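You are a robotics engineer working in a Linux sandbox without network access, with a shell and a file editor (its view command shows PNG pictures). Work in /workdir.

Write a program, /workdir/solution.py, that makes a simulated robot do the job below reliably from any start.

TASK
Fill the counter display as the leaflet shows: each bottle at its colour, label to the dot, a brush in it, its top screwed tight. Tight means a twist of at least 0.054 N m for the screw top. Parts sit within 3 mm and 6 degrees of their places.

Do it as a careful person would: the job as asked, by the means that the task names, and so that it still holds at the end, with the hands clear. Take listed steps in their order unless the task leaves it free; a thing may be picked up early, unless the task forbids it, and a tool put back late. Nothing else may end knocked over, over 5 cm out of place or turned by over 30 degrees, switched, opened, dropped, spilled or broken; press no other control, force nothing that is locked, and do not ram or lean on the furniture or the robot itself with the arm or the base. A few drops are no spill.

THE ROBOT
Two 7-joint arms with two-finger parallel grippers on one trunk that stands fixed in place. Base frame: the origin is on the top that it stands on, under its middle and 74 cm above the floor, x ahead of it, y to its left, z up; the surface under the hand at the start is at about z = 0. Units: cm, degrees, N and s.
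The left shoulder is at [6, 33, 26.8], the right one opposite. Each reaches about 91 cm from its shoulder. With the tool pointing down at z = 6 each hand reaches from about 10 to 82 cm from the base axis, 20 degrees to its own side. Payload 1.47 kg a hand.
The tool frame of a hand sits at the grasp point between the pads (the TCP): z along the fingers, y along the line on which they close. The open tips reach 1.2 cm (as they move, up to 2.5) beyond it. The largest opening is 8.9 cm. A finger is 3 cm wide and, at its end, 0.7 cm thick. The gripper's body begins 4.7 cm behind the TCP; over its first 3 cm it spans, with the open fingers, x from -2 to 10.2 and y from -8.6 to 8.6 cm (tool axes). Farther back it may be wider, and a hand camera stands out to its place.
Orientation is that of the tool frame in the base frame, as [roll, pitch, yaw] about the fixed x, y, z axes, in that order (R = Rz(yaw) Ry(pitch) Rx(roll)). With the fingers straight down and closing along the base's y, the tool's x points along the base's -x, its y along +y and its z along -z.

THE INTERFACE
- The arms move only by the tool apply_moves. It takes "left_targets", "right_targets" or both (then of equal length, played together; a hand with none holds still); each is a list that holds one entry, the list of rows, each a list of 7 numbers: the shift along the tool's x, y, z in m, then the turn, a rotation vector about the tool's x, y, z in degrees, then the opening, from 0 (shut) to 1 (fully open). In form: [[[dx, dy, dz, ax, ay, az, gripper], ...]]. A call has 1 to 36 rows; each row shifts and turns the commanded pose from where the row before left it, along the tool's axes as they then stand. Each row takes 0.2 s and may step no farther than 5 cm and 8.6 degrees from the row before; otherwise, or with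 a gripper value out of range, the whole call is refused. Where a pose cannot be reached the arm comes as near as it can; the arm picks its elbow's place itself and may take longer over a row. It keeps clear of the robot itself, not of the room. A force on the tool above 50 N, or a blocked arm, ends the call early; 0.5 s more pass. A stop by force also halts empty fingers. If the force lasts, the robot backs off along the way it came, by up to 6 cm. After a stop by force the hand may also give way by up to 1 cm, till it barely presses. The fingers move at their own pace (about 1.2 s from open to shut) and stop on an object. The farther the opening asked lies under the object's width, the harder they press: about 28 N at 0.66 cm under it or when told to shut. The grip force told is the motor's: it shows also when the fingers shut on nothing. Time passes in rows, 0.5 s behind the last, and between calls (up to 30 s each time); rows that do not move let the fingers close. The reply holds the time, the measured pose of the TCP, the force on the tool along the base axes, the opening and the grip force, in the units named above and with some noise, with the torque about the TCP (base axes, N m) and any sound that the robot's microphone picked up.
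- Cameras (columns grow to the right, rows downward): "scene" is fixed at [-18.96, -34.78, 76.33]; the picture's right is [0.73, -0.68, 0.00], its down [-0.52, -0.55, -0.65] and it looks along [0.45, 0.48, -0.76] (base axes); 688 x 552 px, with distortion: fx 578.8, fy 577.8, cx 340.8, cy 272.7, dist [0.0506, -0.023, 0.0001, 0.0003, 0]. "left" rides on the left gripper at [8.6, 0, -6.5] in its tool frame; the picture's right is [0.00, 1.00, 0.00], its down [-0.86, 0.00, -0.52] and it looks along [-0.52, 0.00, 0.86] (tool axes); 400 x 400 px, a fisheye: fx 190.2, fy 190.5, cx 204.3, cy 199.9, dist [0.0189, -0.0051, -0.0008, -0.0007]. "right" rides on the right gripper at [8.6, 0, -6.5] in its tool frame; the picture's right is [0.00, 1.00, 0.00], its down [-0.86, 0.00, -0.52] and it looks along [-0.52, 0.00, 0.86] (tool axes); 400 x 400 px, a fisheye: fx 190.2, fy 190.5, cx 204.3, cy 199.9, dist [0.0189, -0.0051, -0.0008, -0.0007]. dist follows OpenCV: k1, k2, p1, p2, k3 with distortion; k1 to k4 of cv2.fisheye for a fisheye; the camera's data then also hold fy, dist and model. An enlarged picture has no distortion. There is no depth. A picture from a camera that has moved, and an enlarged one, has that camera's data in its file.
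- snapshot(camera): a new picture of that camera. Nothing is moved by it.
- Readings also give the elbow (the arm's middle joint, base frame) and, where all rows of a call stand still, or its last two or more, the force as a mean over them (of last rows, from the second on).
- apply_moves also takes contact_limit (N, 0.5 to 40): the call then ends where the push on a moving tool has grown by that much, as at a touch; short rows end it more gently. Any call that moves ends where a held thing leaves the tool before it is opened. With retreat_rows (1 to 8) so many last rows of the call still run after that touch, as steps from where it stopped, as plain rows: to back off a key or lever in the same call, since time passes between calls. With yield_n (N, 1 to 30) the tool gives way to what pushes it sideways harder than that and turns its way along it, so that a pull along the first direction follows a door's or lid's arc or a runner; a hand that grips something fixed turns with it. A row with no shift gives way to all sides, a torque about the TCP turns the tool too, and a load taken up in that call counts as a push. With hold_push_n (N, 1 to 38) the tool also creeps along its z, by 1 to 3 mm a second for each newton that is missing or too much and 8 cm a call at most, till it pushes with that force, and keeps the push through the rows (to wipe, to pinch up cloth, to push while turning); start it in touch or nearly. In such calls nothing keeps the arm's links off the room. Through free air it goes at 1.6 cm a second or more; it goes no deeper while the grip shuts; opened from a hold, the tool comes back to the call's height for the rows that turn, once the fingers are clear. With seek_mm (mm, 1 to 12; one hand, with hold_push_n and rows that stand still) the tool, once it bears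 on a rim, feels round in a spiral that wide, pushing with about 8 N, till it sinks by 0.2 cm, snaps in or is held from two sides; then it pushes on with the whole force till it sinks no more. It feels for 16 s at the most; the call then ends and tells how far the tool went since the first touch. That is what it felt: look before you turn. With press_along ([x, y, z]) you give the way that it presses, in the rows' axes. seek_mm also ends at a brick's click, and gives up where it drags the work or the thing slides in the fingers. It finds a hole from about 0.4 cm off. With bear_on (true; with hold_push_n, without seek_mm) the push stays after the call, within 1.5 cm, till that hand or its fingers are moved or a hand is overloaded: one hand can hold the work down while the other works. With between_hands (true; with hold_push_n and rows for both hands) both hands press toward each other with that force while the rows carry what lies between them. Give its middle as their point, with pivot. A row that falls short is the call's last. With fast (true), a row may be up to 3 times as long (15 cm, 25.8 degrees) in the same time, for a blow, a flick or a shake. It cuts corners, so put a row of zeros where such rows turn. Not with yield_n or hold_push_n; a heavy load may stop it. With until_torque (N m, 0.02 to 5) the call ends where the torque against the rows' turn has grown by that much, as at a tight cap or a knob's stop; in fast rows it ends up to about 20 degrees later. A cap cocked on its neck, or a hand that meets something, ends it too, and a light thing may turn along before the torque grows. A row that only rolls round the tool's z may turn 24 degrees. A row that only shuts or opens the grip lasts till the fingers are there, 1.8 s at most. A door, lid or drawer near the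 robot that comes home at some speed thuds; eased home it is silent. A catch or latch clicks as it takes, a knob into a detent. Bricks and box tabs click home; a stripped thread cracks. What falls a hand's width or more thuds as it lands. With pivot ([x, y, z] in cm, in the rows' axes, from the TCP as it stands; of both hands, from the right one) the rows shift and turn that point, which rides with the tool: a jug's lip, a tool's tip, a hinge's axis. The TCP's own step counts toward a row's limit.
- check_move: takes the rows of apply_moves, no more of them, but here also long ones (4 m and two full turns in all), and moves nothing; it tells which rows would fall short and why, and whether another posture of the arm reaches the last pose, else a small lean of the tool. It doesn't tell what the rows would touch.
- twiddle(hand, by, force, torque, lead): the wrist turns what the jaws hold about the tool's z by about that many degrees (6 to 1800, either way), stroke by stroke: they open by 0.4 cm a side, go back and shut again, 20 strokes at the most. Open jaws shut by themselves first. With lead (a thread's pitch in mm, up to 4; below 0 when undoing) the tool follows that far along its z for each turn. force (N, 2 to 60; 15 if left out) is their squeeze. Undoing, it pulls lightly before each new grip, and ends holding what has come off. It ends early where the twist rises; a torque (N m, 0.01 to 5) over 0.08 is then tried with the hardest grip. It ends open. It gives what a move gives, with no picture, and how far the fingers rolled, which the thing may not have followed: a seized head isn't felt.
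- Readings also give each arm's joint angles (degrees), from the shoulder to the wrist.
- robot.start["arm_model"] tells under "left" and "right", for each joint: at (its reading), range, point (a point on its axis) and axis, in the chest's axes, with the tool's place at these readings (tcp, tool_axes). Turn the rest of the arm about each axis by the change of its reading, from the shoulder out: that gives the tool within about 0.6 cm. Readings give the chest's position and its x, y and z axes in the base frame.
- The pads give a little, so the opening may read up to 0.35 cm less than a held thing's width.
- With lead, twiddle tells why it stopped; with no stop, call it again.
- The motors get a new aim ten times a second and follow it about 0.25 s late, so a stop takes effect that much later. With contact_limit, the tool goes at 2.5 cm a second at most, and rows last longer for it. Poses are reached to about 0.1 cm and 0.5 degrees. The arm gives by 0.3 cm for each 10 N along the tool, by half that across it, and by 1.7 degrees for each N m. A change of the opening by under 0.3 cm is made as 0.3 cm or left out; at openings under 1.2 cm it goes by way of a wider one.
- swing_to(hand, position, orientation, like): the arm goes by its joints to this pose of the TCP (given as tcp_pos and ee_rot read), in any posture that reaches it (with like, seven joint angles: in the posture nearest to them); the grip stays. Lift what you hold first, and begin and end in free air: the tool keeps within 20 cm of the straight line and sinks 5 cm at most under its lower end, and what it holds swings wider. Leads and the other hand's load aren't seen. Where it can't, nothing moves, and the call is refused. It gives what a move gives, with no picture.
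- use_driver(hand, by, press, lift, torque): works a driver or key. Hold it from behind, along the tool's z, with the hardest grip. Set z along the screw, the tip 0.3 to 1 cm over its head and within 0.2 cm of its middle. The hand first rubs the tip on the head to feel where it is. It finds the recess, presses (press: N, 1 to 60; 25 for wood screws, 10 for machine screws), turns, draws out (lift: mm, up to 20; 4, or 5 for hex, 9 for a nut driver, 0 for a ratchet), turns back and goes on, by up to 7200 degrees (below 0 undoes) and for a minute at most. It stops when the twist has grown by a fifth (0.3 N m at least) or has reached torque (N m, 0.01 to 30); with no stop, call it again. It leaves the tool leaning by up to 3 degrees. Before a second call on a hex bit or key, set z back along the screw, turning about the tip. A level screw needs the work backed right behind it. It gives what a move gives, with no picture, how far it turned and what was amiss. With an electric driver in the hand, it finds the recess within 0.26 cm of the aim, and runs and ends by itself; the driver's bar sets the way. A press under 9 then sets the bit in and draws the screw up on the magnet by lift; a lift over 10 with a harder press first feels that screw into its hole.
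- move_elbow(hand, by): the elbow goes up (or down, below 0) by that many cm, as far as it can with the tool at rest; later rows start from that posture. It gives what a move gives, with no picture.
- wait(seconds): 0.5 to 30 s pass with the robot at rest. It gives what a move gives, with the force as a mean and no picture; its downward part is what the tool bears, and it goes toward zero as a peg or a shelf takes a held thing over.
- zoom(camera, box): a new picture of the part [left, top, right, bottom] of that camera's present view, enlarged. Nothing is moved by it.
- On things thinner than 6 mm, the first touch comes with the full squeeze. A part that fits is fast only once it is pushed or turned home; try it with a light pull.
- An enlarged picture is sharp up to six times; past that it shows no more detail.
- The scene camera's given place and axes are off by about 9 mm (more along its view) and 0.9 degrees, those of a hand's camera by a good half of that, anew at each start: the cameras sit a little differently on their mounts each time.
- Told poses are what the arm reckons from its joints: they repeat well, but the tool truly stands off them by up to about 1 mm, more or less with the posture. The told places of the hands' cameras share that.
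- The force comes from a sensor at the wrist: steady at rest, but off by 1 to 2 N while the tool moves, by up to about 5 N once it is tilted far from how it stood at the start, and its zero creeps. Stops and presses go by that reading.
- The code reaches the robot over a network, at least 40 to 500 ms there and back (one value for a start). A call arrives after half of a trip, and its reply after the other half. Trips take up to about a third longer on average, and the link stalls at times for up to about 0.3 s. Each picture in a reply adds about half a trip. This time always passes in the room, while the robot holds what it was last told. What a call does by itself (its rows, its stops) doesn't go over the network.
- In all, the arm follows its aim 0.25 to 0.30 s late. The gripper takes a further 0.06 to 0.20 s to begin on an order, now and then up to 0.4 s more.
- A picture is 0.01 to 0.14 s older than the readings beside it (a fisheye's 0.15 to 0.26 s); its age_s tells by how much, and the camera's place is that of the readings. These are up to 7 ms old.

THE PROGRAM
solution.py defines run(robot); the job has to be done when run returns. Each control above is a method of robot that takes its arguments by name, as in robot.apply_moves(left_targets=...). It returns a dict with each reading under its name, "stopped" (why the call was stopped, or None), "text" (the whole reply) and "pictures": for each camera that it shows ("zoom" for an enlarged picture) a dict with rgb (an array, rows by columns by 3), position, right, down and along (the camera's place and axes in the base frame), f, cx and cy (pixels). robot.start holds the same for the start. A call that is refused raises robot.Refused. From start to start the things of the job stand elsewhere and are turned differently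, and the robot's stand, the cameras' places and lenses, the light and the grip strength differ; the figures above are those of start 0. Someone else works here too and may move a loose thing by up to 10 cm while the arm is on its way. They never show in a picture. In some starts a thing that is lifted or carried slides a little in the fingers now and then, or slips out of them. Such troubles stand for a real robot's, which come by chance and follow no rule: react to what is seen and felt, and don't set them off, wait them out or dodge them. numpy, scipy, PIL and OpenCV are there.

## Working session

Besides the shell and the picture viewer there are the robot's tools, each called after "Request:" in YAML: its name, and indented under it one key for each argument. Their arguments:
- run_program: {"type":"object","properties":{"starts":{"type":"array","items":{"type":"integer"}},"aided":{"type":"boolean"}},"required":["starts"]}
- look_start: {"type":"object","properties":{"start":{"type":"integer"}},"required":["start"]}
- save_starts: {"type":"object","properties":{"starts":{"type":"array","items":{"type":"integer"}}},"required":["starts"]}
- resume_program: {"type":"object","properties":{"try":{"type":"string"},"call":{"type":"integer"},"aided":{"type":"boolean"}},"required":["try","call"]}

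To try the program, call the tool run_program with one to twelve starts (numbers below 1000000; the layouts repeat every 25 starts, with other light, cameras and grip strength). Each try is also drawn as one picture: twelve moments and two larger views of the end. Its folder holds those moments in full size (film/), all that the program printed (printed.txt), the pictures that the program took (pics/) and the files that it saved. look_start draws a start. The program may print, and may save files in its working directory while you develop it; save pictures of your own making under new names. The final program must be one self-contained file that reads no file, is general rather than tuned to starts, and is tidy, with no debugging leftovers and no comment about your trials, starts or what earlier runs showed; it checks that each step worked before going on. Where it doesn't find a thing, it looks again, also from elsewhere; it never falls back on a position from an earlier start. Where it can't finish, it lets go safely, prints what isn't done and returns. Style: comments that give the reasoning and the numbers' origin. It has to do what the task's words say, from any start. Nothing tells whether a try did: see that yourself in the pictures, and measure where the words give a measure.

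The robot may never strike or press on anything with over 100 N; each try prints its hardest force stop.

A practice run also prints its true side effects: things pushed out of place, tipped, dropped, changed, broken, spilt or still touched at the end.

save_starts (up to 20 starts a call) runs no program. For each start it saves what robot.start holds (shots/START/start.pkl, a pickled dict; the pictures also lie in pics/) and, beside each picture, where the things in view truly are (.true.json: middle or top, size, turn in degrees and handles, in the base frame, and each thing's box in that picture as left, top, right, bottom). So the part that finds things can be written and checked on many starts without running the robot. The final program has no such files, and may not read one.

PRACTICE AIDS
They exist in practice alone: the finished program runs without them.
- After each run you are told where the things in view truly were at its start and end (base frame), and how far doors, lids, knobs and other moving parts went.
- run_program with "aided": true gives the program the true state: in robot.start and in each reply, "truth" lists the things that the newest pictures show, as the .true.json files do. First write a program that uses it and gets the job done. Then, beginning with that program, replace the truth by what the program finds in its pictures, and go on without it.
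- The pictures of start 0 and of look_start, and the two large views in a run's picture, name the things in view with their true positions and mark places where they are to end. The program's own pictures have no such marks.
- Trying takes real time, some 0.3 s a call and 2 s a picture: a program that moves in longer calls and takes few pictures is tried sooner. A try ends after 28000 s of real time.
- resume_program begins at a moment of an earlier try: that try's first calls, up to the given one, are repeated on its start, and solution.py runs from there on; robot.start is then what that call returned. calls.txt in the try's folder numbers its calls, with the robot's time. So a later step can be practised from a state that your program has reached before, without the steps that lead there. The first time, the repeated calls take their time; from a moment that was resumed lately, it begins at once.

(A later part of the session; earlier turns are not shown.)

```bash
        dbg("confirm", thing.kind, score, pose and pose.p - thing.pose.p)  # DBG
        if score < 0.55:
            raise Missing(thing, thing.middle)
        return pose

    def orient(self, thing):
        """Look at a thing from the sides until its label or its open end is known."""
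        for _ in range(3):
            if thing.is_oriented:
                return
            normals = vec(*[face.R[:, 2] for face in faces(thing)])[np.isnan(thing.marks)]

            def cost_of_line(line):
                facing = normals @ line
                return 5.5 - 3.5 * np.sum(np.minimum(facing[facing > 0.42], 0.6))

            picture = self.close_up(thing.middle, 4.5, cost_of_line, [thing])
            if picture is None:
                return
            pose = self.confirm(picture, thing)
            if pose.gap(thing.pose)[0] > 0.3:
                thing.pose = pose
            read_marks(picture, thing)
            dbg("marks", thing.kind, thing.marks)  # DBG

    def measure_display(self, hand, near):
        """Set the display's pose from the dots that a hand sees about a place in it."""
        display = self.room.all("display")[0]
        picture = hand.zoom(display.pose.at((near[0], 0.5, DISPLAY_TOP)), 9)
        dots = measure_dots(picture, display.pose, 0.8) if picture else {}
        if len(dots) < 2:
            picture = hand.zoom(display.pose.at((0.6 * near[0], 0, DISPLAY_TOP)), 15)
            dots.update(measure_dots(picture, display.pose, 0.8) if picture else {})
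        # A display that was moved by a whole pitch shows other colours at the same places.
        wrong = [k for k, dot in dots.items() if picture.inside(picture.project(dot), 10) and norm(
            colour_at(picture, dot + circle(0.4, 0)) - np.median(self.dot_colours[k], axis=0)) > 0.4]
        if not dots or wrong:
            raise Missing(display, display.middle)
        pose = display_from_dots(dots, display.pose)
        dbg("dots", list(dots), pose.local(display.pose.at(near)) - near, wrap(pose.yaw - display.pose.yaw))  # DBG
        self.room.shift(display, pose)


'''
open('/workdir/src/'+f,'w').write(s)
sub('00_head.py','''nothing has moved."""
''','''nothing has moved."""


class Missing(Trouble):
    """A thing isn't where it was; it is likely to be near a place."""

    def __init__(self, thing, near):
        super().__init__(f"a {thing.kind} isn't where it was")
        self.thing, self.near = thing, near
''')
sub('60_display.py','yaw = heading(along + 5 * display.R[:, 0])','yaw = heading(along + 30 * display.R[:, 0])')
sub('60_display.py','a lone dot leaves the yaw as it is','few dots change the yaw little')
E
cat > ../src/80_plan.py <<'E'
# ======================================================================================
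# Choosing a hand, a grasp and a place
# ======================================================================================

PAD = 1.55      # half a pad's width
HOVER = 7.0     # how far before its work a hand stops to look

WIDTHS = {"bottle": BOTTLE_WIDTH, "top": TOP_WIDTH, "brush": HEAD_WIDTH, "card": CARD_THICKNESS}
# Openings to come down with and to let go with. The latter clear the neighbouring pockets.
OPEN = {"bottle": 4.6, "top": 3.4, "brush": 2.5, "card": 3.0}
LET_GO = {"bottle": 3.6, "top": 2.9, "brush": 2.2, "card": 1.5}

# Grips as (lean of the tool from the thing's axis, height of the pads' lowest corner over
# the thing's foot, how far their other corner reaches past the axis). The heights clear a
# pocket's rim, the table and the rack; the reach clears the table under a lying thing.
GRIPS = {"bottle": [(0, 1.6, PAD)] + [(lean, 1.45, 1.2) for lean in (15, 30, 45, 60)],
         "top": [(0, 1.2, PAD)] + [(lean, 0.35, 0.78) for lean in (30, 45, 60)],
         "brush": [(0, 4.4, PAD), (15, 4.4, 2.45), (30, 4.4, 2.15), (90, 4.4, 0.42)],
         "card": [(0, 8.2, PAD)]}
GRASP_YAWS = {"bottle": 90, "top": 15, "brush": 15, "card": 180}    # the step between them


def grasps(thing):
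    """Tool poses in a thing's frame, with their costs."""
    for (lean, low, past), yaw, sign in itertools.product(
            GRIPS[thing.kind], range(0, 360, GRASP_YAWS[thing.kind]), (1, -1)):
        R = tool_down(yaw, sign * lean)
        corner = sign * level(yaw) * (past - 2 * PAD * np.cos(np.radians(lean))) + UP * low
        tcp = corner + sign * PAD * R[:, 0] - tip_reach(WIDTHS[thing.kind]) * R[:, 2]
        _, closing, along = (thing.pose.R @ R)[2]
        # The pads stay level, and the fingers point down by 28 degrees at least.
        if (lean or sign > 0) and abs(closing) < 0.05 and along < -0.47:
            yield (lean / 25 if thing.is_upright else 2 * (1 + along)), Pose(tcp, R)


def backed(pose, by=HOVER):
    return pose @ Pose((0, 0, -by))


def lift_of(kind):
    """The card's foot has to pass over the tops in the display."""
    return 10.0 if kind == "card" else HOVER


class Planner:
    """Plans for one thing in the room as it stands. A plan is (cost, hand, posture, pose)."""

    def __init__(self, room, mover, thing):
        self.room, self.mover, self.thing = room, mover, thing
        self.display = room.all("display")[0].pose
        self.known = {}

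    def homes(self, seat):
        """Poses in the display; a round thing may sit at any yaw."""
        yaws = range(0, 360, 30) if self.thing.kind in ("top", "brush") else [0]
        places = [(0.0, self.display @ upright(seat, yaw)) for yaw in yaws]
        if self.thing.kind == "card":       # both of its faces bear the same print
            places.append((5.0, self.display @ upright(seat, 180)))
        return places

    def free_places(self):
        """Poses on the open table within both arms' reach. A top on its head is laid down."""
        points = grid(np.arange(16, 43, 3), np.arange(-45, 46, 3), [3]).reshape(-1, 3)
        others = [thing for thing in self.room.things if thing is not self.thing]
        solids = Solids(FIXTURES + [box for thing in others for box in thing.boxes()])
        air = np.minimum(solids.distance(points), self.room.furniture.distance(points))
        reach = vec(*[norm((points - hand.arm.shoulder)[:, :2]) for hand in self.room.hands])
        cost = (np.maximum(9 - air, 0) / 3 + norm(points - self.thing.middle) / 40
                + np.maximum(reach.max(axis=0) - 58, 0) / 8
                + np.maximum(24 - reach.min(axis=0), 0) / 4)
        cost[(air < 3.5) | (norm((points - self.thing.middle)[:, :2]) < 4)] = np.inf
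        stance = LYING["top"] if self.thing.pose.R[2, 2] < -0.9 else Pose()
        places = []
        while len(places) < 120 and np.isfinite(cost.min()):
            best = points[cost.argmin()]
            places += [(cost.min(), upright(best * (1, 1, 0), yaw) @ stance)
                       for yaw in range(0, 360, 30)]
            cost[norm(points - best) < 7] = np.inf
        return places

    def reach_place(self, hand, tool, is_home):
        """The cost and the posture over a place where the tool is to let go."""
        kind, balls = self.thing.kind, hand_balls(LET_GO[self.thing.kind])
        obstacles = self.mover.obstacles(hand, tool.p, [self.thing])
        path = [tool.raised(lift_of(kind)), tool, backed(tool)]
        for cost, posture, _ in obstacles.postures(path, balls):
            if kind == "top" and is_home:
                down = hand.arm.follow(posture[None], tool.raised(0.6), 8)[0]
                back, forth = (obstacles.free_roll(down, balls, way) for way in (-1, 1))
                if back + forth < 45:
                    return None
                cost += (1 - min(forth, 150) / 150) + 150 / (back + forth) - 0.4
            return cost, posture
        return None

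    def put(self, hand, grasp, places, is_home):
        """The best plan to put the thing at one of the places, or None."""
        if is_home and self.thing.kind == "top" and grasp.R[2, 2] > -0.99:
            return None     # it is screwed on by rolling the tool

        def solve(option):
            cost, place = option
            tool = place @ grasp
            key = (hand.side, *np.round(tool.p, 1), *np.round(tool.R, 2).ravel())
            if key not in self.known:
                self.known[key] = self.reach_place(hand, tool, is_home)
            if self.known[key] is None:
                return None
            more, posture = self.known[key]
            return more, (cost + more, hand, posture, place)

        options = []
        for cost, place in places:
            # From the display's front the camera sees the dots, from behind the bottles.
            cost += is_home * 0.4 * (1 + (place @ grasp).R[:, 0] @ self.display.R[:, 1])
            if (place @ grasp).R[2, 2] < 0.1:
                options.append((cost, (cost, place)))
        return next(ranked(options, solve), None)

    def take(self, places, is_home):
        """The best plan to take the thing so that it can be put at one of the places."""
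        thing = self.thing
        obstacles = {hand: self.mover.obstacles(hand, thing.middle, [thing])
                     for hand in self.room.hands}

        def solve(option):
            cost, hand, grasp = option
            tool = thing.pose @ grasp
            path = [backed(tool), tool, tool.raised(lift_of(thing.kind))]
            for more, posture, _ in obstacles[hand].postures(path, hand_balls(OPEN[thing.kind])):
                onward = self.put(hand, grasp, places, is_home)
                if onward is not None:
                    return more + onward[0], (cost + more + onward[0], hand, posture, grasp)
            return None

        options = [(cost + self.mover.cost_of(hand), (cost, hand, grasp))
                   for cost, grasp in grasps(thing) for hand in self.room.hands]
        return next(ranked(options, solve), None)


E
cat > ../src/85_work.py <<'E'
# ======================================================================================
# Taking and putting
# ======================================================================================

# Where a thing's foot sits in the display, and how high above that it would meet the rim
# which it has to pass: a pocket's, a neck's, a brush's head or the slot's.
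SEAT_HEIGHTS = {"bottle": 1.2, "brush": 1.9, "top": 5.5}
RIMS = {"bottle": 1.0, "brush": 4.2, "top": 1.6, "card": 1.6}

THREAD_PITCH = 0.3
# The task asks for 0.054 N m. The thread's own drag is 0.02, and it bottoms out at 0.1.
TIGHT = 0.088


def seat_of(kind, k):
    return SLOT if kind == "card" else vec(*POCKETS[k][:2], SEAT_HEIGHTS[kind])


def tries(spread, pitch, count):
    """Shifts along two axes, the likeliest first for errors of this spread."""
    steps = pitch * np.arange(-8, 9)
    shifts = grid(steps, steps).reshape(-1, 2)
    return shifts[np.argsort(norm(shifts / spread), kind="stable")[:count]]


class Worker:
    def __init__(self, room, mover, eyes):
        self.room, self.mover, self.eyes = room, mover, eyes

    def check_grip(self, hand):
        """The pads give a little, so the opening reads up to 0.35 cm under the width."""
        width = WIDTHS[hand.load.kind]
        if not width - min(0.45, 0.6 * width) < hand.opening < width + 0.3:
            thing, hand.load = hand.load, None
            raise Missing(thing, hand.pose.p)

    def take(self, thing, hand, posture, grasp):
        hand.grip(OPEN[thing.kind])
        self.mover.go(hand, posture, backed(thing.pose @ grasp), thing.middle)
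        hand.move(backed(thing.pose @ grasp), rest=0)
        is_card = thing.kind == "card"
        picture = hand.zoom(thing.pose.at(CORES[thing.kind].mean(axis=0)), 9 if is_card else 4)
        thing.pose = self.eyes.confirm(picture, thing)
        if read_marks(picture, thing):
            raise Trouble(f"the {thing.kind} is turned otherwise than it seemed")
        tool = thing.pose @ grasp
        hand.move(backed(tool, HOVER - 2), rest=0)
        if hand.move(tool, contact_limit=5) and hand.pose.gap(tool)[0] > 0.3:
            hand.move(backed(tool), rest=0)
            raise Missing(thing, thing.middle)
        hand.grip(max(WIDTHS[thing.kind] - 0.8, 0))
        # The pads centre the thing between them, but along them it stays where it was.
        hand.hold = grasp.inverse().shifted(-tool.local(hand.pose.p) * (1, 0, 1))
        hand.load = thing
        dbg("gripped", thing.kind, hand.side, hand.opening, tool.local(hand.pose.p))  # DBG
        try:
            self.check_grip(hand)
        except Missing:
            hand.grip(OPEN[thing.kind])
            hand.move(backed(tool), rest=0)
            raise
        thing.base = thing.home = None
        hand.move(tool.raised(lift_of(thing.kind)), step=2.5, rest=0)
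        self.check_grip(hand)
        hand.zoom(hand.pose.at(hand.hold.at(CORES[thing.kind].mean(axis=0))), 3.5)  # DBG

    def let_go(self, hand, pose):
        """Open, note the thing's pose and draw back."""
        thing, hand.load = hand.load, None
        thing.pose = pose
        hand.grip(LET_GO[thing.kind])
        hand.move(backed(hand.aim, 3), step=1.5, rest=0)
        hand.move(backed(hand.aim, HOVER - 3), rest=0)

    def carry(self, hand, posture, place):
        """Bring the load over a place; gives the tool's pose for that place."""
        tool = place @ hand.hold.inverse()
        self.mover.go(hand, posture, tool.raised(lift_of(hand.load.kind)), tool.p)
        hand.move(tool.raised(lift_of(hand.load.kind)), rest=0)
        self.check_grip(hand)
        hand.zoom(hand.pose.at(hand.hold.at(CORES[hand.load.kind].mean(axis=0))), 3.5)  # DBG
        return tool

    def touch_down(self, hand, tool, limit, step=4.0):
        """Go down to just under a pose; gives how far over it the hand met something."""
        hand.move(tool.raised(-0.3), step=step, contact_limit=limit)
        self.check_grip(hand)
        return hand.pose.p[2] - tool.p[2]

    def set_down(self, hand, posture, place):
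        tool = self.carry(hand, posture, place)
        hand.move(tool.raised(1.5), rest=0)
        hand.move(tool.raised(0.4), contact_limit=3, rest=0)
        height = hand.pose.p[2] - tool.p[2]
        if height < 0.55:
            height = self.touch_down(hand, tool, 2.5, 0.1)
        dbg("set down", hand.load.kind, height)  # DBG
        self.let_go(hand, place)

    def insert(self, hand, posture, place, k):
        """Put the load into the display, which is measured again from right over the place."""
        thing, display = hand.load, self.room.all("display")[0]
        seat = display.pose.inverse() @ place
        self.carry(hand, posture, place)
        self.eyes.measure_display(hand, seat.p)
        place = display.pose @ seat
        tool = place @ hand.hold.inverse()
        try:
            if thing.kind == "card":
                self.slot_in(hand, place)
            else:
                self.feel_in(hand, tool)
        except Trouble:
            hand.move(hand.aim.raised(tool.p[2] + HOVER - hand.aim.p[2]), rest=0)
            raise
        thing.base, thing.home = display, k
        if thing.kind == "top":
            self.screw(hand)
            place = place.raised(-0.6)
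        self.let_go(hand, place)

    def feel_in(self, hand, tool):
        """Lower the load past its rim; where it lands on that, try a little beside it."""
        kind = hand.load.kind
        # The pads fix the thing's place across them; along them it is known less well.
        along_pads = np.cross(tool.R[:, 1], UP)
        pitch = {"bottle": 0.09, "brush": 0.25, "top": 0.12}[kind]
        for along, across in tries((1.0, 0.55), pitch, 19):
            aim = tool.shifted(along * along_pads + across * tool.R[:, 1])
            hand.move(aim.raised(RIMS[kind] + 0.9), rest=0)
            height = self.touch_down(hand, aim, 4, 0.4)
            if 0.3 < height < RIMS[kind] - 0.3 and kind == "bottle":
                height = self.touch_down(hand, aim, 6, 0.3)     # it rubs on a wall
            dbg("feel", kind, along, across, height, aim.local(hand.pose.p), hand.reading("wrist_force"))  # DBG
            if height < 0.3:
                return
        raise Trouble(f"the {kind} doesn't go in")

    def slot_in(self, hand, place):
        """The slot is 0.1 cm wider and longer than the card, so one corner goes in first."""
        grasp = hand.hold.inverse()
        end = np.sign(grasp.R[0, 0])    # the end under the camera leads

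        def tool(lean, inset, across, depth):
            """The card's leading corner so far from the slot's end and under its rim."""
            corner = vec(end * CARD_LENGTH / 2, 0, 0)
            goal = corner + (-end * inset, across, RIMS["card"] - depth)
            return place @ Pose(goal, rot("y", end * lean)) @ Pose(-corner) @ grasp

        hand.move(tool(4, 0.7, 0, -5), rest=0)
        for _, across in tries((0.01, 1.0), 0.07, 15):
            hand.move(tool(4, 0.7, across, -0.9), rest=0)
            hand.move(tool(4, 0.7, across, -0.3), rest=0, step=0.3)
            height = self.touch_down(hand, tool(4, 0.7, across, 0.3), 2, 0.1)
            dbg("corner", across, height, hand.reading("wrist_force"), hand.reading("ft_torque"))  # DBG
            if height < -0.15:
                break
        else:
            raise Trouble("the card's corner doesn't find the slot")
        for press in (0.1, 0.25, 0.4):
            # Against the slot's end, so that the other corner comes down inside the slot.
            hand.move(tool(4, -press, across, 0.6), step=0.2, rest=1)
            dbg("wall", hand.reading("wrist_force"), hand.reading("ft_torque"))  # DBG
            stopped = hand.move(tool(0, -press, across, 0.6), angle=0.4, contact_limit=2.5)
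            dbg("level", stopped, hand.reading("wrist_force"), hand.reading("ft_torque"), rotvec(tool(0, 0, 0, 0).R.T @ hand.pose.R))  # DBG
            if not stopped:
                hand.move(tool(0, -press / 2, across, 0.7), rest=0)
                height = self.touch_down(hand, tool(0, 0, across, RIMS["card"]), 5, 0.2)
                dbg("card down", height, hand.reading("wrist_force"), hand.reading("ft_torque"))  # DBG
                if height < 0.25:
                    return
            hand.move(tool(4, 0.3, across, 0.6), angle=1.0, rest=0)
        raise Trouble("the card doesn't go down into the slot")

    def twist(self, hand):
        """The torque against a turn about the tool's z."""
        return -float(hand.reading("ft_torque") @ hand.pose.R[:, 2])

    def screw(self, hand):
        """Turn the top, stroke by stroke and down its thread, until it is tight."""
        obstacles = self.mover.obstacles(hand, skip=[hand.load])
        balls = hand_balls(LET_GO["top"])

        def roll(by, lead=1.0, **how):
            start = hand.aim
            stopped = hand.move(*[start @ upright((0, 0, lead * THREAD_PITCH * angle / 360), angle)
                                  for angle in np.linspace(0, by, 4)[1:]], **how)
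            rolled = (start.inverse() @ hand.pose).yaw
            return stopped, by if not stopped else (rolled + 10) % 360 - 10

        turned, snug = 0.0, False
        hand.grip(hand.asked)
        slack = self.twist(hand)
        for _ in range(60):
            room = obstacles.free_roll(hand.posture, balls, 1)
            if room < 15:
                hand.grip(LET_GO["top"])
                roll(-obstacles.free_roll(hand.posture, balls, -1), 0.0, angle=23.5)
                slack = self.twist(hand)
                hand.grip(TOP_WIDTH - 0.8)
            elif snug:
                turned += roll(5.0, rest=2)[1]
                dbg("creep", turned, round(self.twist(hand) - slack, 3))  # DBG
                if self.twist(hand) - slack > TIGHT:
                    return
            else:
                # The thread takes nearly two turns; its last part is taken slowly, as the
                # arm runs on for a quarter of a second after a stop.
                quick = turned < 440
                snug, rolled = roll(min(room, 450 - turned) if quick else room,
                                    angle=23.5 if quick else 9.0, until_torque=0.045)
                turned += rolled
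                dbg("stroke", room, turned, snug, round(self.twist(hand) - slack, 3), hand.reading("wrist_force"), hand.pose.p[2])  # DBG
            if turned > 1300:
                break
        hand.load.home = None
        raise Trouble("the top doesn't get tight")


E
cat > ../src/90_job.py <<'E'
# ======================================================================================
# The job
# ======================================================================================

class Job:
    def __init__(self, robot):
        self.link = Link(robot)
        self.room = Room([Hand(self.link, side) for side in ("left", "right")])
        self.mover = Mover(self.room)
        self.eyes = Eyes(self.room, self.mover)
        self.worker = Worker(self.room, self.mover, self.eyes)

    def loose(self, kind):
        return [thing for thing in self.room.all(kind) if thing.home is None]

    def filled(self, kind):
        return {thing.home for thing in self.room.all(kind)} - {None}

    def lacking(self):
        return sum(max(len(POCKETS) - len(self.room.all(kind)), 0)
                   for kind in ("bottle", "brush", "top"))

    def look_round(self):
        """Find the display, learn the cameras on it, and map the table on both sides."""
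        room, eyes = self.room, self.eyes
        for hand in room.hands:
            hand.move(hand.aim.raised(max(33 - hand.aim.p[2], 0)), rest=0)
            eyes.add(hand.snapshot())
        display = eyes.find_display()
        for hand in sorted(room.hands, key=self.mover.cost_of):
            display = eyes.learn_camera(hand, display)
            side = np.sign(hand.arm.shoulder[1])
            for x, y in ((46, 8), (46, 34), (22, 36)):
                eyes.overview(x, display.p[1] + side * y, hands=[hand])
            eyes.overview(12, side * 14, hands=[hand])
        room.things = [Thing("display", display)]
        table = TableMap(eyes.survey)
        self.find_blocks(table)
        room.furniture = Furniture(eyes.survey, room.things)
        self.find_small_things(table)
        room.furniture = Furniture(eyes.survey, room.things)

    def find_blocks(self, table):
        for kind in ("rack", "rest"):
            known = self.room.all(kind)
            others = [thing for thing in self.room.things if not known or known[0] not in
                      (thing, thing.base)]
            pose = table.find_block(kind, others)
            if pose is not None and known:
                if abs(wrap(pose.yaw - known[0].pose.yaw)) > 90:
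                    pose = pose @ upright((0, 0, 0), 180)
                self.room.shift(known[0], pose)
            elif pose is not None:
                block = Thing(kind, pose)
                rider, seats = ("brush", RACK_HOLES) if kind == "rack" else ("card", [UP * 0.6])
                self.room.things += [block] + [Thing(rider, pose @ Pose(p), block) for p in seats]

    def find_small_things(self, table, near=None, reach=None):
        misses = 0
        spots = table.spots(self.room.things)
        dbg("spots", np.array([score for score, _ in spots[:18]]))  # DBG
        for _, spot in spots:
            if not self.lacking() or misses >= 8:
                break
            if near is not None and norm((spot - near)[:2]) > reach:
                continue
            if any(norm((thing.middle - spot)[:2]) < 2.2 for thing in self.room.things):
                continue
            thing = self.eyes.examine(spot)
            if thing is None or any(norm(thing.middle - other.middle) < 1.5
                                    for other in self.room.things):
                misses += 1
            else:
                self.room.things.append(thing)

    def search(self, near):
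        """Map the table again about a place."""
        self.eyes.survey = []
        x, y = np.clip(near[0], 10, 36), near[1]
        for dx, dy in ((-6, -10), (10, 0), (-6, 10)):
            self.eyes.overview(x + dx, y + dy)
        table = TableMap(self.eyes.survey)
        self.find_small_things(table, near, 25)

    def pocket_for(self, thing):
        """A bottle goes by its colour; brushes and tops go into the next open bottle."""
        if thing.kind == "card":
            return 0
        if thing.kind == "bottle":
            bottles = self.room.all("bottle")
            dots = vec(*[np.median(seen, axis=0) for seen in self.eyes.dot_colours])
            rows, pockets = linear_sum_assignment(
                norm(vec(*[bottle.colour for bottle in bottles])[:, None] - dots))
            return dict(zip(rows, pockets)).get(bottles.index(thing))
        ready = self.filled("bottle" if thing.kind == "brush" else "brush")
        return min(ready - self.filled(thing.kind), default=None)

    def bring(self, thing):
        """One move of a thing: into the display if that can be done, else to a free place."""
        k = self.pocket_for(thing)
        hand = next((hand for hand in self.room.hands if hand.load is thing), None)
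        if hand is None:
            if thing.kind == "card":
                picture = self.eyes.close_up(
                    thing.middle, 11, lambda line: 4 - 4 * abs(line @ thing.pose.R[:, 1]),
                    [thing, thing.base])
                thing.pose = self.eyes.confirm(picture, thing)
            self.eyes.orient(thing)
            planner = Planner(self.room, self.mover, thing)
            plan = thing.is_oriented and planner.take(planner.homes(seat_of(thing.kind, k)), True)
            if not plan and thing.kind in ("bottle", "top"):
                plan = planner.take(planner.free_places(), False)
            if not plan:
                raise Trouble(f"no hand can take the {thing.kind}")
            _, hand, posture, grasp = plan
            dbg("TAKE", thing.kind, k, thing.middle, hand.side, plan[0], "lean", np.degrees(np.arccos(-grasp.R[2, 2] * 0.9999999)), posture.round())  # DBG
            self.worker.take(thing, hand, posture, grasp)
        planner = Planner(self.room, self.mover, thing)
        grasp = hand.hold.inverse()
        plan = thing.is_oriented and planner.put(hand, grasp, planner.homes(seat_of(thing.kind, k)), True)
        if plan:
            dbg("INSERT", plan[0], plan[2].round())  # DBG
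            self.worker.insert(hand, *plan[2:], k)
            return
        plan = planner.put(hand, grasp, planner.free_places(), False)
        if not plan:
            raise Trouble(f"there is no place for the {thing.kind}")
        dbg("SET", plan[0], plan[3].p, plan[2].round())  # DBG
        self.worker.set_down(hand, *plan[2:])

    def stage(self, kind):
        for _ in range(40):
            held = [hand.load for hand in self.room.hands if hand.load is not None]
            waiting = held or [thing for thing in self.loose(kind)
                               if thing.troubles < 4 and self.pocket_for(thing) is not None]
            if not waiting:
                return
            here = (self.mover.working or self.room.hands[0]).pose.p
            thing = min(waiting, key=lambda thing: (thing.troubles, norm(thing.middle - here)))
            try:
                self.bring(thing)
            except Trouble as trouble:
                dbg("TROUBLE", trouble)  # DBG
                thing.troubles += 1
                if thing.troubles > 5:
                    return
                if isinstance(trouble, Missing) and trouble.thing.kind in ("bottle", "top"):
                    self.room.things.remove(trouble.thing)
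                    self.search(trouble.near)


def run(robot):
    job = Job(robot)
    job.look_round()
    for kind in ("bottle", "brush", "top", "card"):
        job.stage(kind)
    for hand in job.room.hands:
        job.mover.park(hand, vec(60, 0, 0))
    print({kind: len(job.filled(kind)) for kind in ("bottle", "brush", "top", "card")})
E
cd ..; python3 dev/build.py dev; sed -i 's/    if odd and control not in/    odd=[l[:200] for l in odd]\n    if odd and control not in/' dev/wrap.py; python3 dev/build.py dev; python3 -m pyflakes solution.py 2>/dev/null | head
```

```text
2169 lines
2170 lines
```

```bash
cd /workdir; ls; wc -l src/*.py dev/*.py; cat dev/build.py; cat dev/wrap.py
```

```text
dev
pics
runs
shots
solution.py
src
start0
view
    33 src/00_head.py
   142 src/10_geometry.py
    69 src/15_things.py
   113 src/20_picture.py
   110 src/25_fitting.py
   148 src/30_arm.py
   117 src/40_hand.py
   400 src/50_room.py
    73 src/60_display.py
    61 src/65_map.py
   148 src/66_close.py
   197 src/70_eyes.py
   140 src/80_plan.py
   219 src/85_work.py
   159 src/90_job.py
     9 dev/build.py
    28 dev/e1.py
    23 dev/e10.py
    22 dev/e11.py
    15 dev/e12.py
    33 dev/e13.py
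    22 dev/e2.py
    24 dev/e3.py
    22 dev/e4.py
    20 dev/e5.py
    19 dev/e6.py
    28 dev/e7.py
    31 dev/e8.py
    15 dev/e9.py
     5 dev/ed.py
    23 dev/env.py
    13 dev/kin0.py
    17 dev/mont.py
    32 dev/pic.py
    52 dev/t1.py
    22 dev/t10.py
    16 dev/t11.py
     6 dev/t12.py
    26 dev/t13.py
    14 dev/t14.py
    26 dev/t15.py
     9 dev/t16.py
    16 dev/t17.py
    21 dev/t18.py
    28 dev/t19.py
    17 dev/t2.py
    11 dev/t20.py
    15 dev/t21.py
    13 dev/t3.py
    25 dev/t4.py
    28 dev/t5.py
     9 dev/t6.py
     7 dev/t7.py
     7 dev/t8.py
    26 dev/t9.py
    40 dev/wrap.py
    67 dev/xlib.py
  3031 total
import sys,glob,re
def source(dbg=True):
    s=''.join(open(f).read() for f in sorted(glob.glob('/workdir/src/*.py')))
    if not dbg: s=''.join(l for l in s.splitlines(True) if '# DBG' not in l)
    return s.rstrip()+'\n'
if __name__=='__main__':
    if sys.argv[1]=='final': s=source(False)
    else: s=source()+'\n'+open('/workdir/dev/wrap.py').read()+''.join(open('/workdir/dev/'+f).read() for f in sys.argv[2:])
    open('/workdir/solution.py','w').write(s); compile(s,'solution.py','exec'); print(len(s.splitlines()),'lines')
# ---- development wrapper ----
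import pickle as _pk, time as _tm, sys as _sys, traceback as _tb
np.set_printoptions(precision=2,suppress=True,linewidth=250)
_S={'log':[],'t':0,'f':None,'truth':None,'link':None}
def dbg(*a):
    if _S['f'] is None: _S['f']=open('trace.txt','w')
    print('%.0f'%_S['t'],*[round(float(x),2) if isinstance(x,(float,np.floating)) else x for x in a],file=_S['f'],flush=True)
_call=Link.call
def _logged(self,control,**a):
    _S['link']=self
    try: r=_call(self,control,**a)
    except Trouble as e:
        h=a.get('hand'); dbg('REFUSED',control,e,h and np.array(a.get('like',[])),h and self.readings[h+'_joint angles'],h and self.readings[('left' if h=='right' else 'right')+'_joint angles']); raise
    _S['t']=self.readings['time']; _S['n']=_S.get('n',0)+1
    if r.get('truth') is not None: _S['truth']=r['truth']
    odd=[l for l in r['text'].split('\n') if not l.startswith(('left_','right_','chest','time','left joints','right joints')) and 'changed by as much' not in l]
    odd=[l[:200] for l in odd]
    if odd and control not in('snapshot','zoom'): dbg('  TEXT',control,odd)
    if control in('snapshot','zoom'): _S['data']={k:v for k,v in list(r['pictures'].values())[0].items() if k!='rgb'}
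    return r
Link.call=_logged
def _wrap_pic(name):
    f=getattr(Hand,name)
    def g(self,*a):
        p=f(self,*a)
        if p is not None:
            p.n=len(_S['log']); fr=_sys._getframe(1)
            _S['log'].append(dict(tag=fr.f_code.co_name,up=fr.f_back.f_code.co_name,side=self.side,data=_S['data'],tool=(p.tool.p,p.tool.R),truth=_S['truth'],t=_S['t'],args=a,q=self.posture,oq=np.array(self.link.readings[('left' if self.side=='right' else 'right')+'_joint angles']),w=self.opening,load=self.load and (self.load.kind,self.hold.p,self.hold.R),call=_S['n']))
            _S.setdefault('mounts',{})[self.side]=self.mount
        return p
    setattr(Hand,name,g)
_wrap_pic('snapshot'); _wrap_pic('zoom')
def _finish(main):
    def run(robot):
        t0=_tm.time(); _S['start']={k:v for k,v in robot.start.items() if k!='pictures'}
        try: main(robot)
        except Exception: dbg(_tb.format_exc()); print(_tb.format_exc()[-600:])
        _pk.dump(dict(log=_S['log'],start=_S['start'],mounts={s:(m.place,m.twist) for s,m in _S.get('mounts',{}).items()}),open('log.pkl','wb')); dbg('END real',_tm.time()-t0,'cpu',_tm.process_time())
    return run
if 'run' in globals(): run=_finish(run)
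```

```bash
cd /workdir; cat src/00_head.py src/10_geometry.py src/15_things.py src/20_picture.py src/25_fitting.py
```

```text
"""Fill the counter display: six bottles, their brushes, their tops, then the header card.

Units are cm, degrees, N and N m, in the base frame unless a name says otherwise.
"""

import copy
import heapq
import itertools
from functools import cached_property

import cv2
import numpy as np
from scipy import ndimage
from scipy.optimize import least_squares, linear_sum_assignment
from scipy.spatial.transform import Rotation


class Trouble(Exception):
    """A step didn't go as planned; the job looks again and makes a new plan."""


class Refusal(Trouble):
    """The robot refused a call, and nothing has moved."""


class Missing(Trouble):
    """A thing isn't where it was; it is likely to be near a place."""

    def __init__(self, thing, near):
        super().__init__(f"a {thing.kind} isn't where it was")
        self.thing, self.near = thing, near


# ======================================================================================
# Geometry
# ======================================================================================

UP = np.array([0.0, 0.0, 1.0])


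def vec(*numbers):
    return np.array(numbers, float)


def norm(v):
    return np.linalg.norm(v, axis=-1)


def unit(v):
    return v / np.maximum(norm(v), 1e-9)[..., None]


def wrap(degrees):
    return (degrees + 180.0) % 360.0 - 180.0


def heading(v):
    return float(np.degrees(np.arctan2(v[1], v[0])))


def level(yaw):
    """The level unit vector with this heading."""
    return vec(np.cos(np.radians(yaw)), np.sin(np.radians(yaw)), 0.0)


def rot(axis, degrees):
    """The turn about the x, y or z axis; an array of angles gives an array of matrices."""
    a = np.radians(degrees)
    k = "xyz".index(axis)
    i, j = (k + 1) % 3, (k + 2) % 3
    R = np.zeros(np.shape(a) + (3, 3))
    R[..., k, k] = 1.0
    R[..., i, i] = R[..., j, j] = np.cos(a)
    R[..., j, i] = np.sin(a)
    R[..., i, j] = -np.sin(a)
    return R


def turn(rotvec):
    return Rotation.from_rotvec(rotvec, degrees=True).as_matrix()


def rotvec(R):
    return Rotation.from_matrix(R).as_rotvec(degrees=True)


def tool_down(yaw, tilt=0.0, roll=0.0):
    """Fingers down, the camera's side toward the heading yaw.

    A positive tilt leans the tool about its closing line so that the camera rises.
    """
    return rot("z", yaw) @ np.diag([1.0, -1.0, -1.0]) @ rot("y", tilt) @ rot("x", roll)


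class Pose:
    """A frame: its place p and its axes, the columns of R."""

    def __init__(self, p=(0, 0, 0), R=None):
        self.p = np.array(p, float)
        self.R = np.eye(3) if R is None else np.array(R, float)

    def __matmul__(self, other):
        return Pose(self.at(other.p), self.R @ other.R)

    def inverse(self):
        return Pose(-self.p @ self.R, self.R.T)

    def at(self, points):
        return np.asarray(points, float) @ self.R.T + self.p

    def local(self, points):
        return (np.asarray(points, float) - self.p) @ self.R

    def shifted(self, by):
        return Pose(self.p + by, self.R)

    def raised(self, by):
        return self.shifted(UP * by)

    def toward(self, other, share):
        return Pose(self.p + share * (other.p - self.p),
                    self.R @ turn(share * rotvec(self.R.T @ other.R)))

    def gap(self, other):
        """The distance and the angle to another pose."""
        return float(norm(other.p - self.p)), float(norm(rotvec(self.R.T @ other.R)))

    @property
    def yaw(self):
        return heading(self.R[:, 0])


def upright(p, yaw=0.0):
    return Pose(p, rot("z", yaw))


def along_path(poses, step=2.5, angle=12.0):
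    """The poses with others filled in, so that no step is longer than given."""
    out = [poses[0]]
    for a, b in zip(poses, poses[1:]):
        distance, turned = a.gap(b)
        n = int(max(1, np.ceil(distance / step), np.ceil(turned / angle)))
        out += [a.toward(b, (i + 1) / n) for i in range(n)]
    return out


def grid(*axes):
    """All points with these x, y and z values, indexed in that order."""
    return np.stack(np.meshgrid(*axes, indexing="ij"), axis=-1).astype(float)


def box_corners(size):
    return grid(*[(-side / 2, side / 2) for side in size]).reshape(-1, 3)


class Solids:
    """Boxes as (pose, size, rounding); the rounding of their upright edges makes cylinders."""

    def __init__(self, boxes):
        self.axes = np.hstack([pose.R for pose, _, _ in boxes])
        self.offset = np.hstack([pose.p @ pose.R for pose, _, _ in boxes])
        self.half = np.array([size for _, size, _ in boxes], float) / 2
        self.rounding = np.array([rounding for _, _, rounding in boxes], float)

    def distance(self, points):
        """From each point to the nearest box; negative inside one."""
        local = points @ self.axes - self.offset
        d = np.abs(local.reshape(points.shape[:-1] + self.half.shape)) - self.half
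        dx, dy, dz = d[..., 0] + self.rounding, d[..., 1] + self.rounding, d[..., 2]
        side = (np.sqrt(np.maximum(dx, 0) ** 2 + np.maximum(dy, 0) ** 2)
                + np.minimum(np.maximum(dx, dy), 0) - self.rounding)
        return (np.sqrt(np.maximum(side, 0) ** 2 + np.maximum(dz, 0) ** 2)
                + np.minimum(np.maximum(side, dz), 0)).min(axis=-1)


# ======================================================================================
# The things of the job. Their sizes were measured in enlarged pictures.
# ======================================================================================

# Each thing's frame has its origin under its middle and z along its upright axis. A
# bottle's label and the card's print face -y. The display's origin lies under the middle
# of its row of dots, which runs along x; the pockets and the slot lie behind it, at +y.
DISPLAY_TOP = 2.2
DOT_RADIUS = 0.9
DOTS = vec(*[(5.0 * (k - 2.5), 0.0, DISPLAY_TOP) for k in range(6)])
POCKETS = DOTS + (0.0, 3.2, -1.0)   # the middles of their floors
SLOT = vec(0.0, 7.5, 0.6)
RACK_TOP = 5.0
RACK_HOLES = vec(*[(3.5 * i, 4.0 * j, 0.8) for i in (-1, 0, 1) for j in (-0.5, 0.5)])

BOTTLE_WIDTH, BOTTLE_HEIGHT = 2.8, 4.9
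TOP_WIDTH, TOP_LENGTH = 1.9, 3.4
HEAD_WIDTH, BRUSH_LENGTH = 1.2, 5.2
CARD_LENGTH, CARD_THICKNESS, CARD_HEIGHT = 16.0, 0.2, 11.0

# Boxes as (middle, size, rounding of the upright edges).
SHAPES = {
    "display": [((0, 3.3, 1.1), (32, 10, DISPLAY_TOP), 0)],
    "rack": [((0, 0, 2.5), (11.5, 8, RACK_TOP), 0)],
    "rest": [((0, 0, 0.9), (18, 4, 1.8), 0)],
    "card": [((0, 0, 5.5), (CARD_LENGTH, CARD_THICKNESS, CARD_HEIGHT), 0)],
    "bottle": [((0, 0, 1.85), (BOTTLE_WIDTH, BOTTLE_WIDTH, 3.7), 0.3),
               ((0, 0, 4.3), (1.4, 1.4, 1.2), 0.7)],
    "brush": [((0, 0, 4.7), (HEAD_WIDTH, HEAD_WIDTH, 1.0), 0.6),
              ((0, 0, 2.1), (0.4, 0.4, 4.2), 0.2)],
    "top": [((0, 0, 1.7), (TOP_WIDTH, TOP_WIDTH, TOP_LENGTH), 0.95)],
}

# Balls (x, y, z, radius) that cover a thing while it is carried.
LOAD_BALLS = {
    "card": [(x, 0, z, 1.0) for x in np.linspace(-7.3, 7.3, 7) for z in (0.8, 4, 7, 10.2)],
    "bottle": [(0, 0, 1.7, 2.3), (0, 0, 4.2, 0.9)],
    "brush": [(0, 0, z, 0.6) for z in (0.5, 2, 3.4, 4.7)],
    "top": [(0, 0, 1.0, 1.3), (0, 0, 2.4, 1.3)],
}


class Thing:
    def __init__(self, kind, pose, base=None):
        self.kind, self.pose = kind, pose
        self.base = base        # the rack, rest or display in which it sits
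        self.home = None        # the number of its pocket, once it is in the display
        self.colour = None
        self.troubles = 0
        # How plainly each side shows its label or open end (see MARKS); NaN till it is seen.
        self.marks = np.full({"bottle": 4, "top": 2}.get(kind, 1), np.nan)

    @property
    def is_upright(self):
        return self.pose.R[2, 2] > 0.9

    @property
    def is_oriented(self):
        return self.marks[0] >= 1 or not np.isnan(self.marks[1:]).any()

    def boxes(self):
        return [(self.pose @ Pose(middle), size, rounding)
                for middle, size, rounding in SHAPES[self.kind]]

    @property
    def middle(self):
        return self.pose.at(SHAPES[self.kind][0][0])


# ======================================================================================
# Pictures
# ======================================================================================

# A hand camera's told place and axes (right, down, along) in the tool frame.
CAMERA_PLACE = vec(8.6, 0.0, -6.5)
CAMERA_AXES = rot("y", -31.13) @ rot("z", 90.0)

# The tints (see Picture.tint) of the green table and of grey under the room's light.
TABLE_TINT, GREY_TINT = vec(0.21, 0.06), vec(0.03, 0.15)


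class Mount:
    """How a camera really sits on its hand: its place, and its turn from the told axes."""

    def __init__(self):
        self.place, self.twist = CAMERA_PLACE.copy(), np.zeros(3)


class Picture:
    """A hand camera's picture, whole (a fisheye) or enlarged (a pinhole)."""

    def __init__(self, data, tool, mount):
        self.rgb, self.tool, self.mount = data["rgb"], tool, mount
        self.focal = vec(data["f"], data.get("fy", data["f"]))
        self.middle = vec(data["cx"], data["cy"])
        self.fisheye = data["dist"] if data.get("model") == "fisheye" else None
        u, _, vt = np.linalg.svd(vec(data["right"], data["down"], data["along"]).T)
        self.told_axes = u @ vt

    @property
    def camera(self):
        """The camera's pose. The told axes have more digits than the tool's reading."""
        tool_axes = self.told_axes @ CAMERA_AXES.T
        return Pose(self.tool.p + tool_axes @ self.mount.place,
                    self.told_axes @ turn(self.mount.twist))

    def pixels(self, v):
        """The pixels at which directions in the camera's frame appear."""
        if self.fisheye is None:
            return v[..., :2] / np.maximum(v[..., 2:], 1e-3) * self.focal + self.middle
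        side = np.hypot(v[..., 0], v[..., 1]) + 1e-9
        angle = np.minimum(np.arctan2(side, v[..., 2]), 1.6)
        bent = angle * np.polyval([*self.fisheye[::-1], 1.0], angle * angle)
        return v[..., :2] * (bent / side)[..., None] * self.focal + self.middle

    def project(self, points):
        return self.pixels(self.camera.local(points))

    def inside(self, pixels, border=1):
        size = vec(*self.rgb.shape[1::-1])
        return np.all((pixels >= border) & (pixels <= size - 1 - border), axis=-1)

    def read(self, image, pixels):
        """Interpolated values of an image of this picture's size; zero outside it."""
        flat = pixels.reshape(-1, 2).astype(np.float32)
        padded = np.resize(flat, (len(flat) // 1024 + 1, 1024, 2))   # remap takes no long rows
        values = cv2.remap(image, padded, None, cv2.INTER_LINEAR)
        values = values.reshape((-1,) + image.shape[2:])[:len(flat)]
        return values.reshape(pixels.shape[:-1] + image.shape[2:])

    def sample(self, image, points):
        return self.read(image, self.project(points))

    @cached_property
    def logs(self):
        """Logarithms of the colours: their differences don't change with the light."""
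        return np.log(cv2.GaussianBlur(self.rgb.astype(np.float32), (0, 0), 0.8) + 10)

    @cached_property
    def tint(self):
        """Per pixel, how green and how warm it is."""
        red, green, blue = cv2.split(self.logs)
        return np.dstack([green - (red + blue) / 2, red - blue])

    @cached_property
    def table(self):
        """The table's tint and brightness here; each picture has a colour cast of its own."""
        tint, bright = self.tint[::3, ::3], self.logs[::3, ::3, 1]
        like = (norm((tint - TABLE_TINT) / (0.1, 0.4)) < 1) & (bright > 3.8)
        if like.mean() < 0.02:
            return TABLE_TINT, float(np.median(bright))
        return np.median(tint[like], axis=0), float(np.median(bright[like]))

    def unlike(self, tint):
        """0 on a ground of this tint, in light or shade, and 1 on other colours or grey."""
        off = norm((self.tint - tint) / (0.2, 0.5))
        return np.clip((off - 0.2) / 0.6, 0, 1).astype(np.float32)

    @cached_property
    def tinted(self):
        return self.unlike(self.table[0])

    @cached_property
    def apart(self):
        """As tinted, for whole pictures: a small green thing shows mainly by being dark."""
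        bright, weight = self.logs[..., 1], self.bare + 1e-3
        around = cv2.GaussianBlur(bright * weight, (0, 0), 8) / cv2.GaussianBlur(weight, (0, 0), 8)
        return np.maximum(self.tinted, np.clip((np.abs(around - bright) - 0.15) / 0.35, 0, 1))

    @cached_property
    def bare(self):
        """1 where the table's tint is seen for certain; dark pixels have no sure tint."""
        bare = (self.tinted < 0.4) & (self.logs[..., 1] > 3.5)
        return cv2.morphologyEx(np.uint8(bare), cv2.MORPH_OPEN, np.ones((3, 3))).astype(np.float32)

    @cached_property
    def white(self):
        """The weakest colour, as a share of the brightest white in the picture."""
        weakest = cv2.GaussianBlur(self.rgb.min(axis=2).astype(np.float32), (0, 0), 0.7)
        return weakest / max(np.percentile(weakest, 99.5), 1.0)


# ======================================================================================
# Fitting shapes to pictures: first a coarse search, then their outlines
# ======================================================================================

def circle(radius, z, count=24):
    a = np.linspace(0, 2 * np.pi, count, endpoint=False)
    return np.c_[radius * np.cos(a), radius * np.sin(a), np.full(count, z)]


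def patch(middle, half, pitch, z):
    """A level square of points about a middle."""
    steps = pitch * np.arange(-round(half / pitch), round(half / pitch) + 1)
    return grid(middle[0] + steps, middle[1] + steps, [z])[:, :, 0]


def correlate(values, weights):
    return cv2.filter2D(values.astype(np.float32), -1, weights.astype(np.float32),
                        borderType=cv2.BORDER_CONSTANT)


def contrast(inside, outside):
    """Weights that give the mean of one region less the mean of another."""
    return inside / inside.sum() - outside / outside.sum()


def within(local, middle, half):
    return np.all(np.abs(local[..., :2] - middle) <= half, axis=-1)


def best_place(points, scores, yaws, near=None, reach=None):
    """The best score and its pose, from scores(yaw) on a patch of points."""
    barred = 0.0 if near is None else 1e6 * (norm(points[..., :2] - near[:2]) > reach)
    best = (-np.inf, None)
    for yaw in yaws:
        score = scores(yaw) - barred
        i = np.unravel_index(score.argmax(), score.shape)
        if score[i] > best[0]:
            best = (float(score[i]), upright(points[i] * (1, 1, 0), yaw))
    return best


def outline(picture, points, count=64):
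    """Points spread along the outline of a convex shape, and its normals in the picture."""
    pixels = picture.project(points)
    ring = cv2.convexHull(pixels.astype(np.float32), returnPoints=False)[:, 0]
    sides = np.roll(pixels[ring], -1, axis=0) - pixels[ring]
    ends = np.cumsum(norm(sides))
    places = (np.arange(count) + 0.5) / count * ends[-1]
    i = np.searchsorted(ends, places)
    share = ((ends[i] - places) / norm(sides[i]))[:, None]
    return (share * points[ring[i]] + (1 - share) * points[np.roll(ring, -1)[i]],
            unit(sides[i, ::-1] * (1, -1)))


def slide_on_table(pose, change, about):
    """Shift a pose along x and y and, with a third number, turn it about the vertical."""
    turned = rot("z", np.degrees(change[2]) if len(change) > 2 else 0.0)
    return Pose(about + turned @ (pose.p - about) + (change[0], change[1], 0), turned @ pose.R)


def fit_outline(views, points, pose, freedoms=3, reaches=(0.4, 0.25, 0.15, 0.1), far_only=False):
    """Move a convex shape until its outline lies where each view's image falls off.

    views are pairs of a picture and an image of it that is high on the shape. Blur makes a
    shape look larger or smaller all round, so each view's outline may also grow. far_only
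    leaves out the edges of an upper face under which the thing's side is seen.
    Gives the pose, the share of the outline that fits, and the growth.
    """
    for reach in reaches:
        about = pose.at(points.mean(axis=0))
        offsets = np.linspace(-reach, reach, 41)
        slopes, misses, strengths = [], [], []
        for index, (picture, image) in enumerate(views):
            edge, normals = outline(picture, pose.at(points))
            scale = picture.focal[0] / picture.camera.local(about)[2]    # pixels to the cm
            pixels = picture.project(edge)
            probes = pixels[:, None] + normals[:, None] * (offsets * scale)[:, None]
            apron = normals[:, None] * max(1.5, 0.04 * scale)
            fall = picture.read(image, probes - apron) - picture.read(image, probes + apron)
            seen = picture.inside(probes, 3).all(axis=1)
            if far_only:
                seen &= np.sum((picture.project(edge - UP) - pixels) * normals, axis=1) < 0.15 * scale
            fall *= 1 - 0.3 * (offsets / reach) ** 2
            peak = np.maximum(fall - 0.7 * fall.max(axis=1, keepdims=True), 0) + 1e-9
            peak[np.abs(offsets - offsets[fall.argmax(axis=1), None]) > 0.08] = 0
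            misses.append((peak @ offsets / peak.sum(axis=1))[seen])
            strengths.append(fall.max(axis=1)[seen])
            nudged = [slide_on_table(pose, change, about).at(pose.local(edge))
                      for change in 0.01 * np.eye(freedoms)]
            slope = [np.sum((picture.project(p) - pixels) * normals, axis=1) / (0.01 * scale)
                     for p in nudged]
            growth = np.tile(np.arange(len(views)) == index, (len(edge), 1))
            slopes.append(np.c_[np.transpose(slope), growth][seen])
        slopes, misses, strengths = map(np.concatenate, (slopes, misses, strengths))
        sharp = strengths > 0.12
        if sharp.sum() < 12:
            return pose, 0.0, 0.0
        weights = sharp * np.minimum(strengths, 0.4) / 0.4
        damping = np.diag([0.05] * freedoms + [3.0] * len(views))
        left = misses * 0
        for _ in range(5):
            robust = weights / (1 + (left / (0.2 * reach)) ** 2)
            change = np.linalg.solve(slopes.T * robust @ slopes + damping,
                                     slopes.T @ (robust * misses))
            left = misses - slopes @ change
        pose = slide_on_table(pose, change[:freedoms], about)
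    fitting = np.sum(sharp & (np.abs(left) < 0.6 * reach))
    return pose, fitting / max(len(sharp), (24 if far_only else 40) * len(views)), float(change[freedoms:].mean())
```

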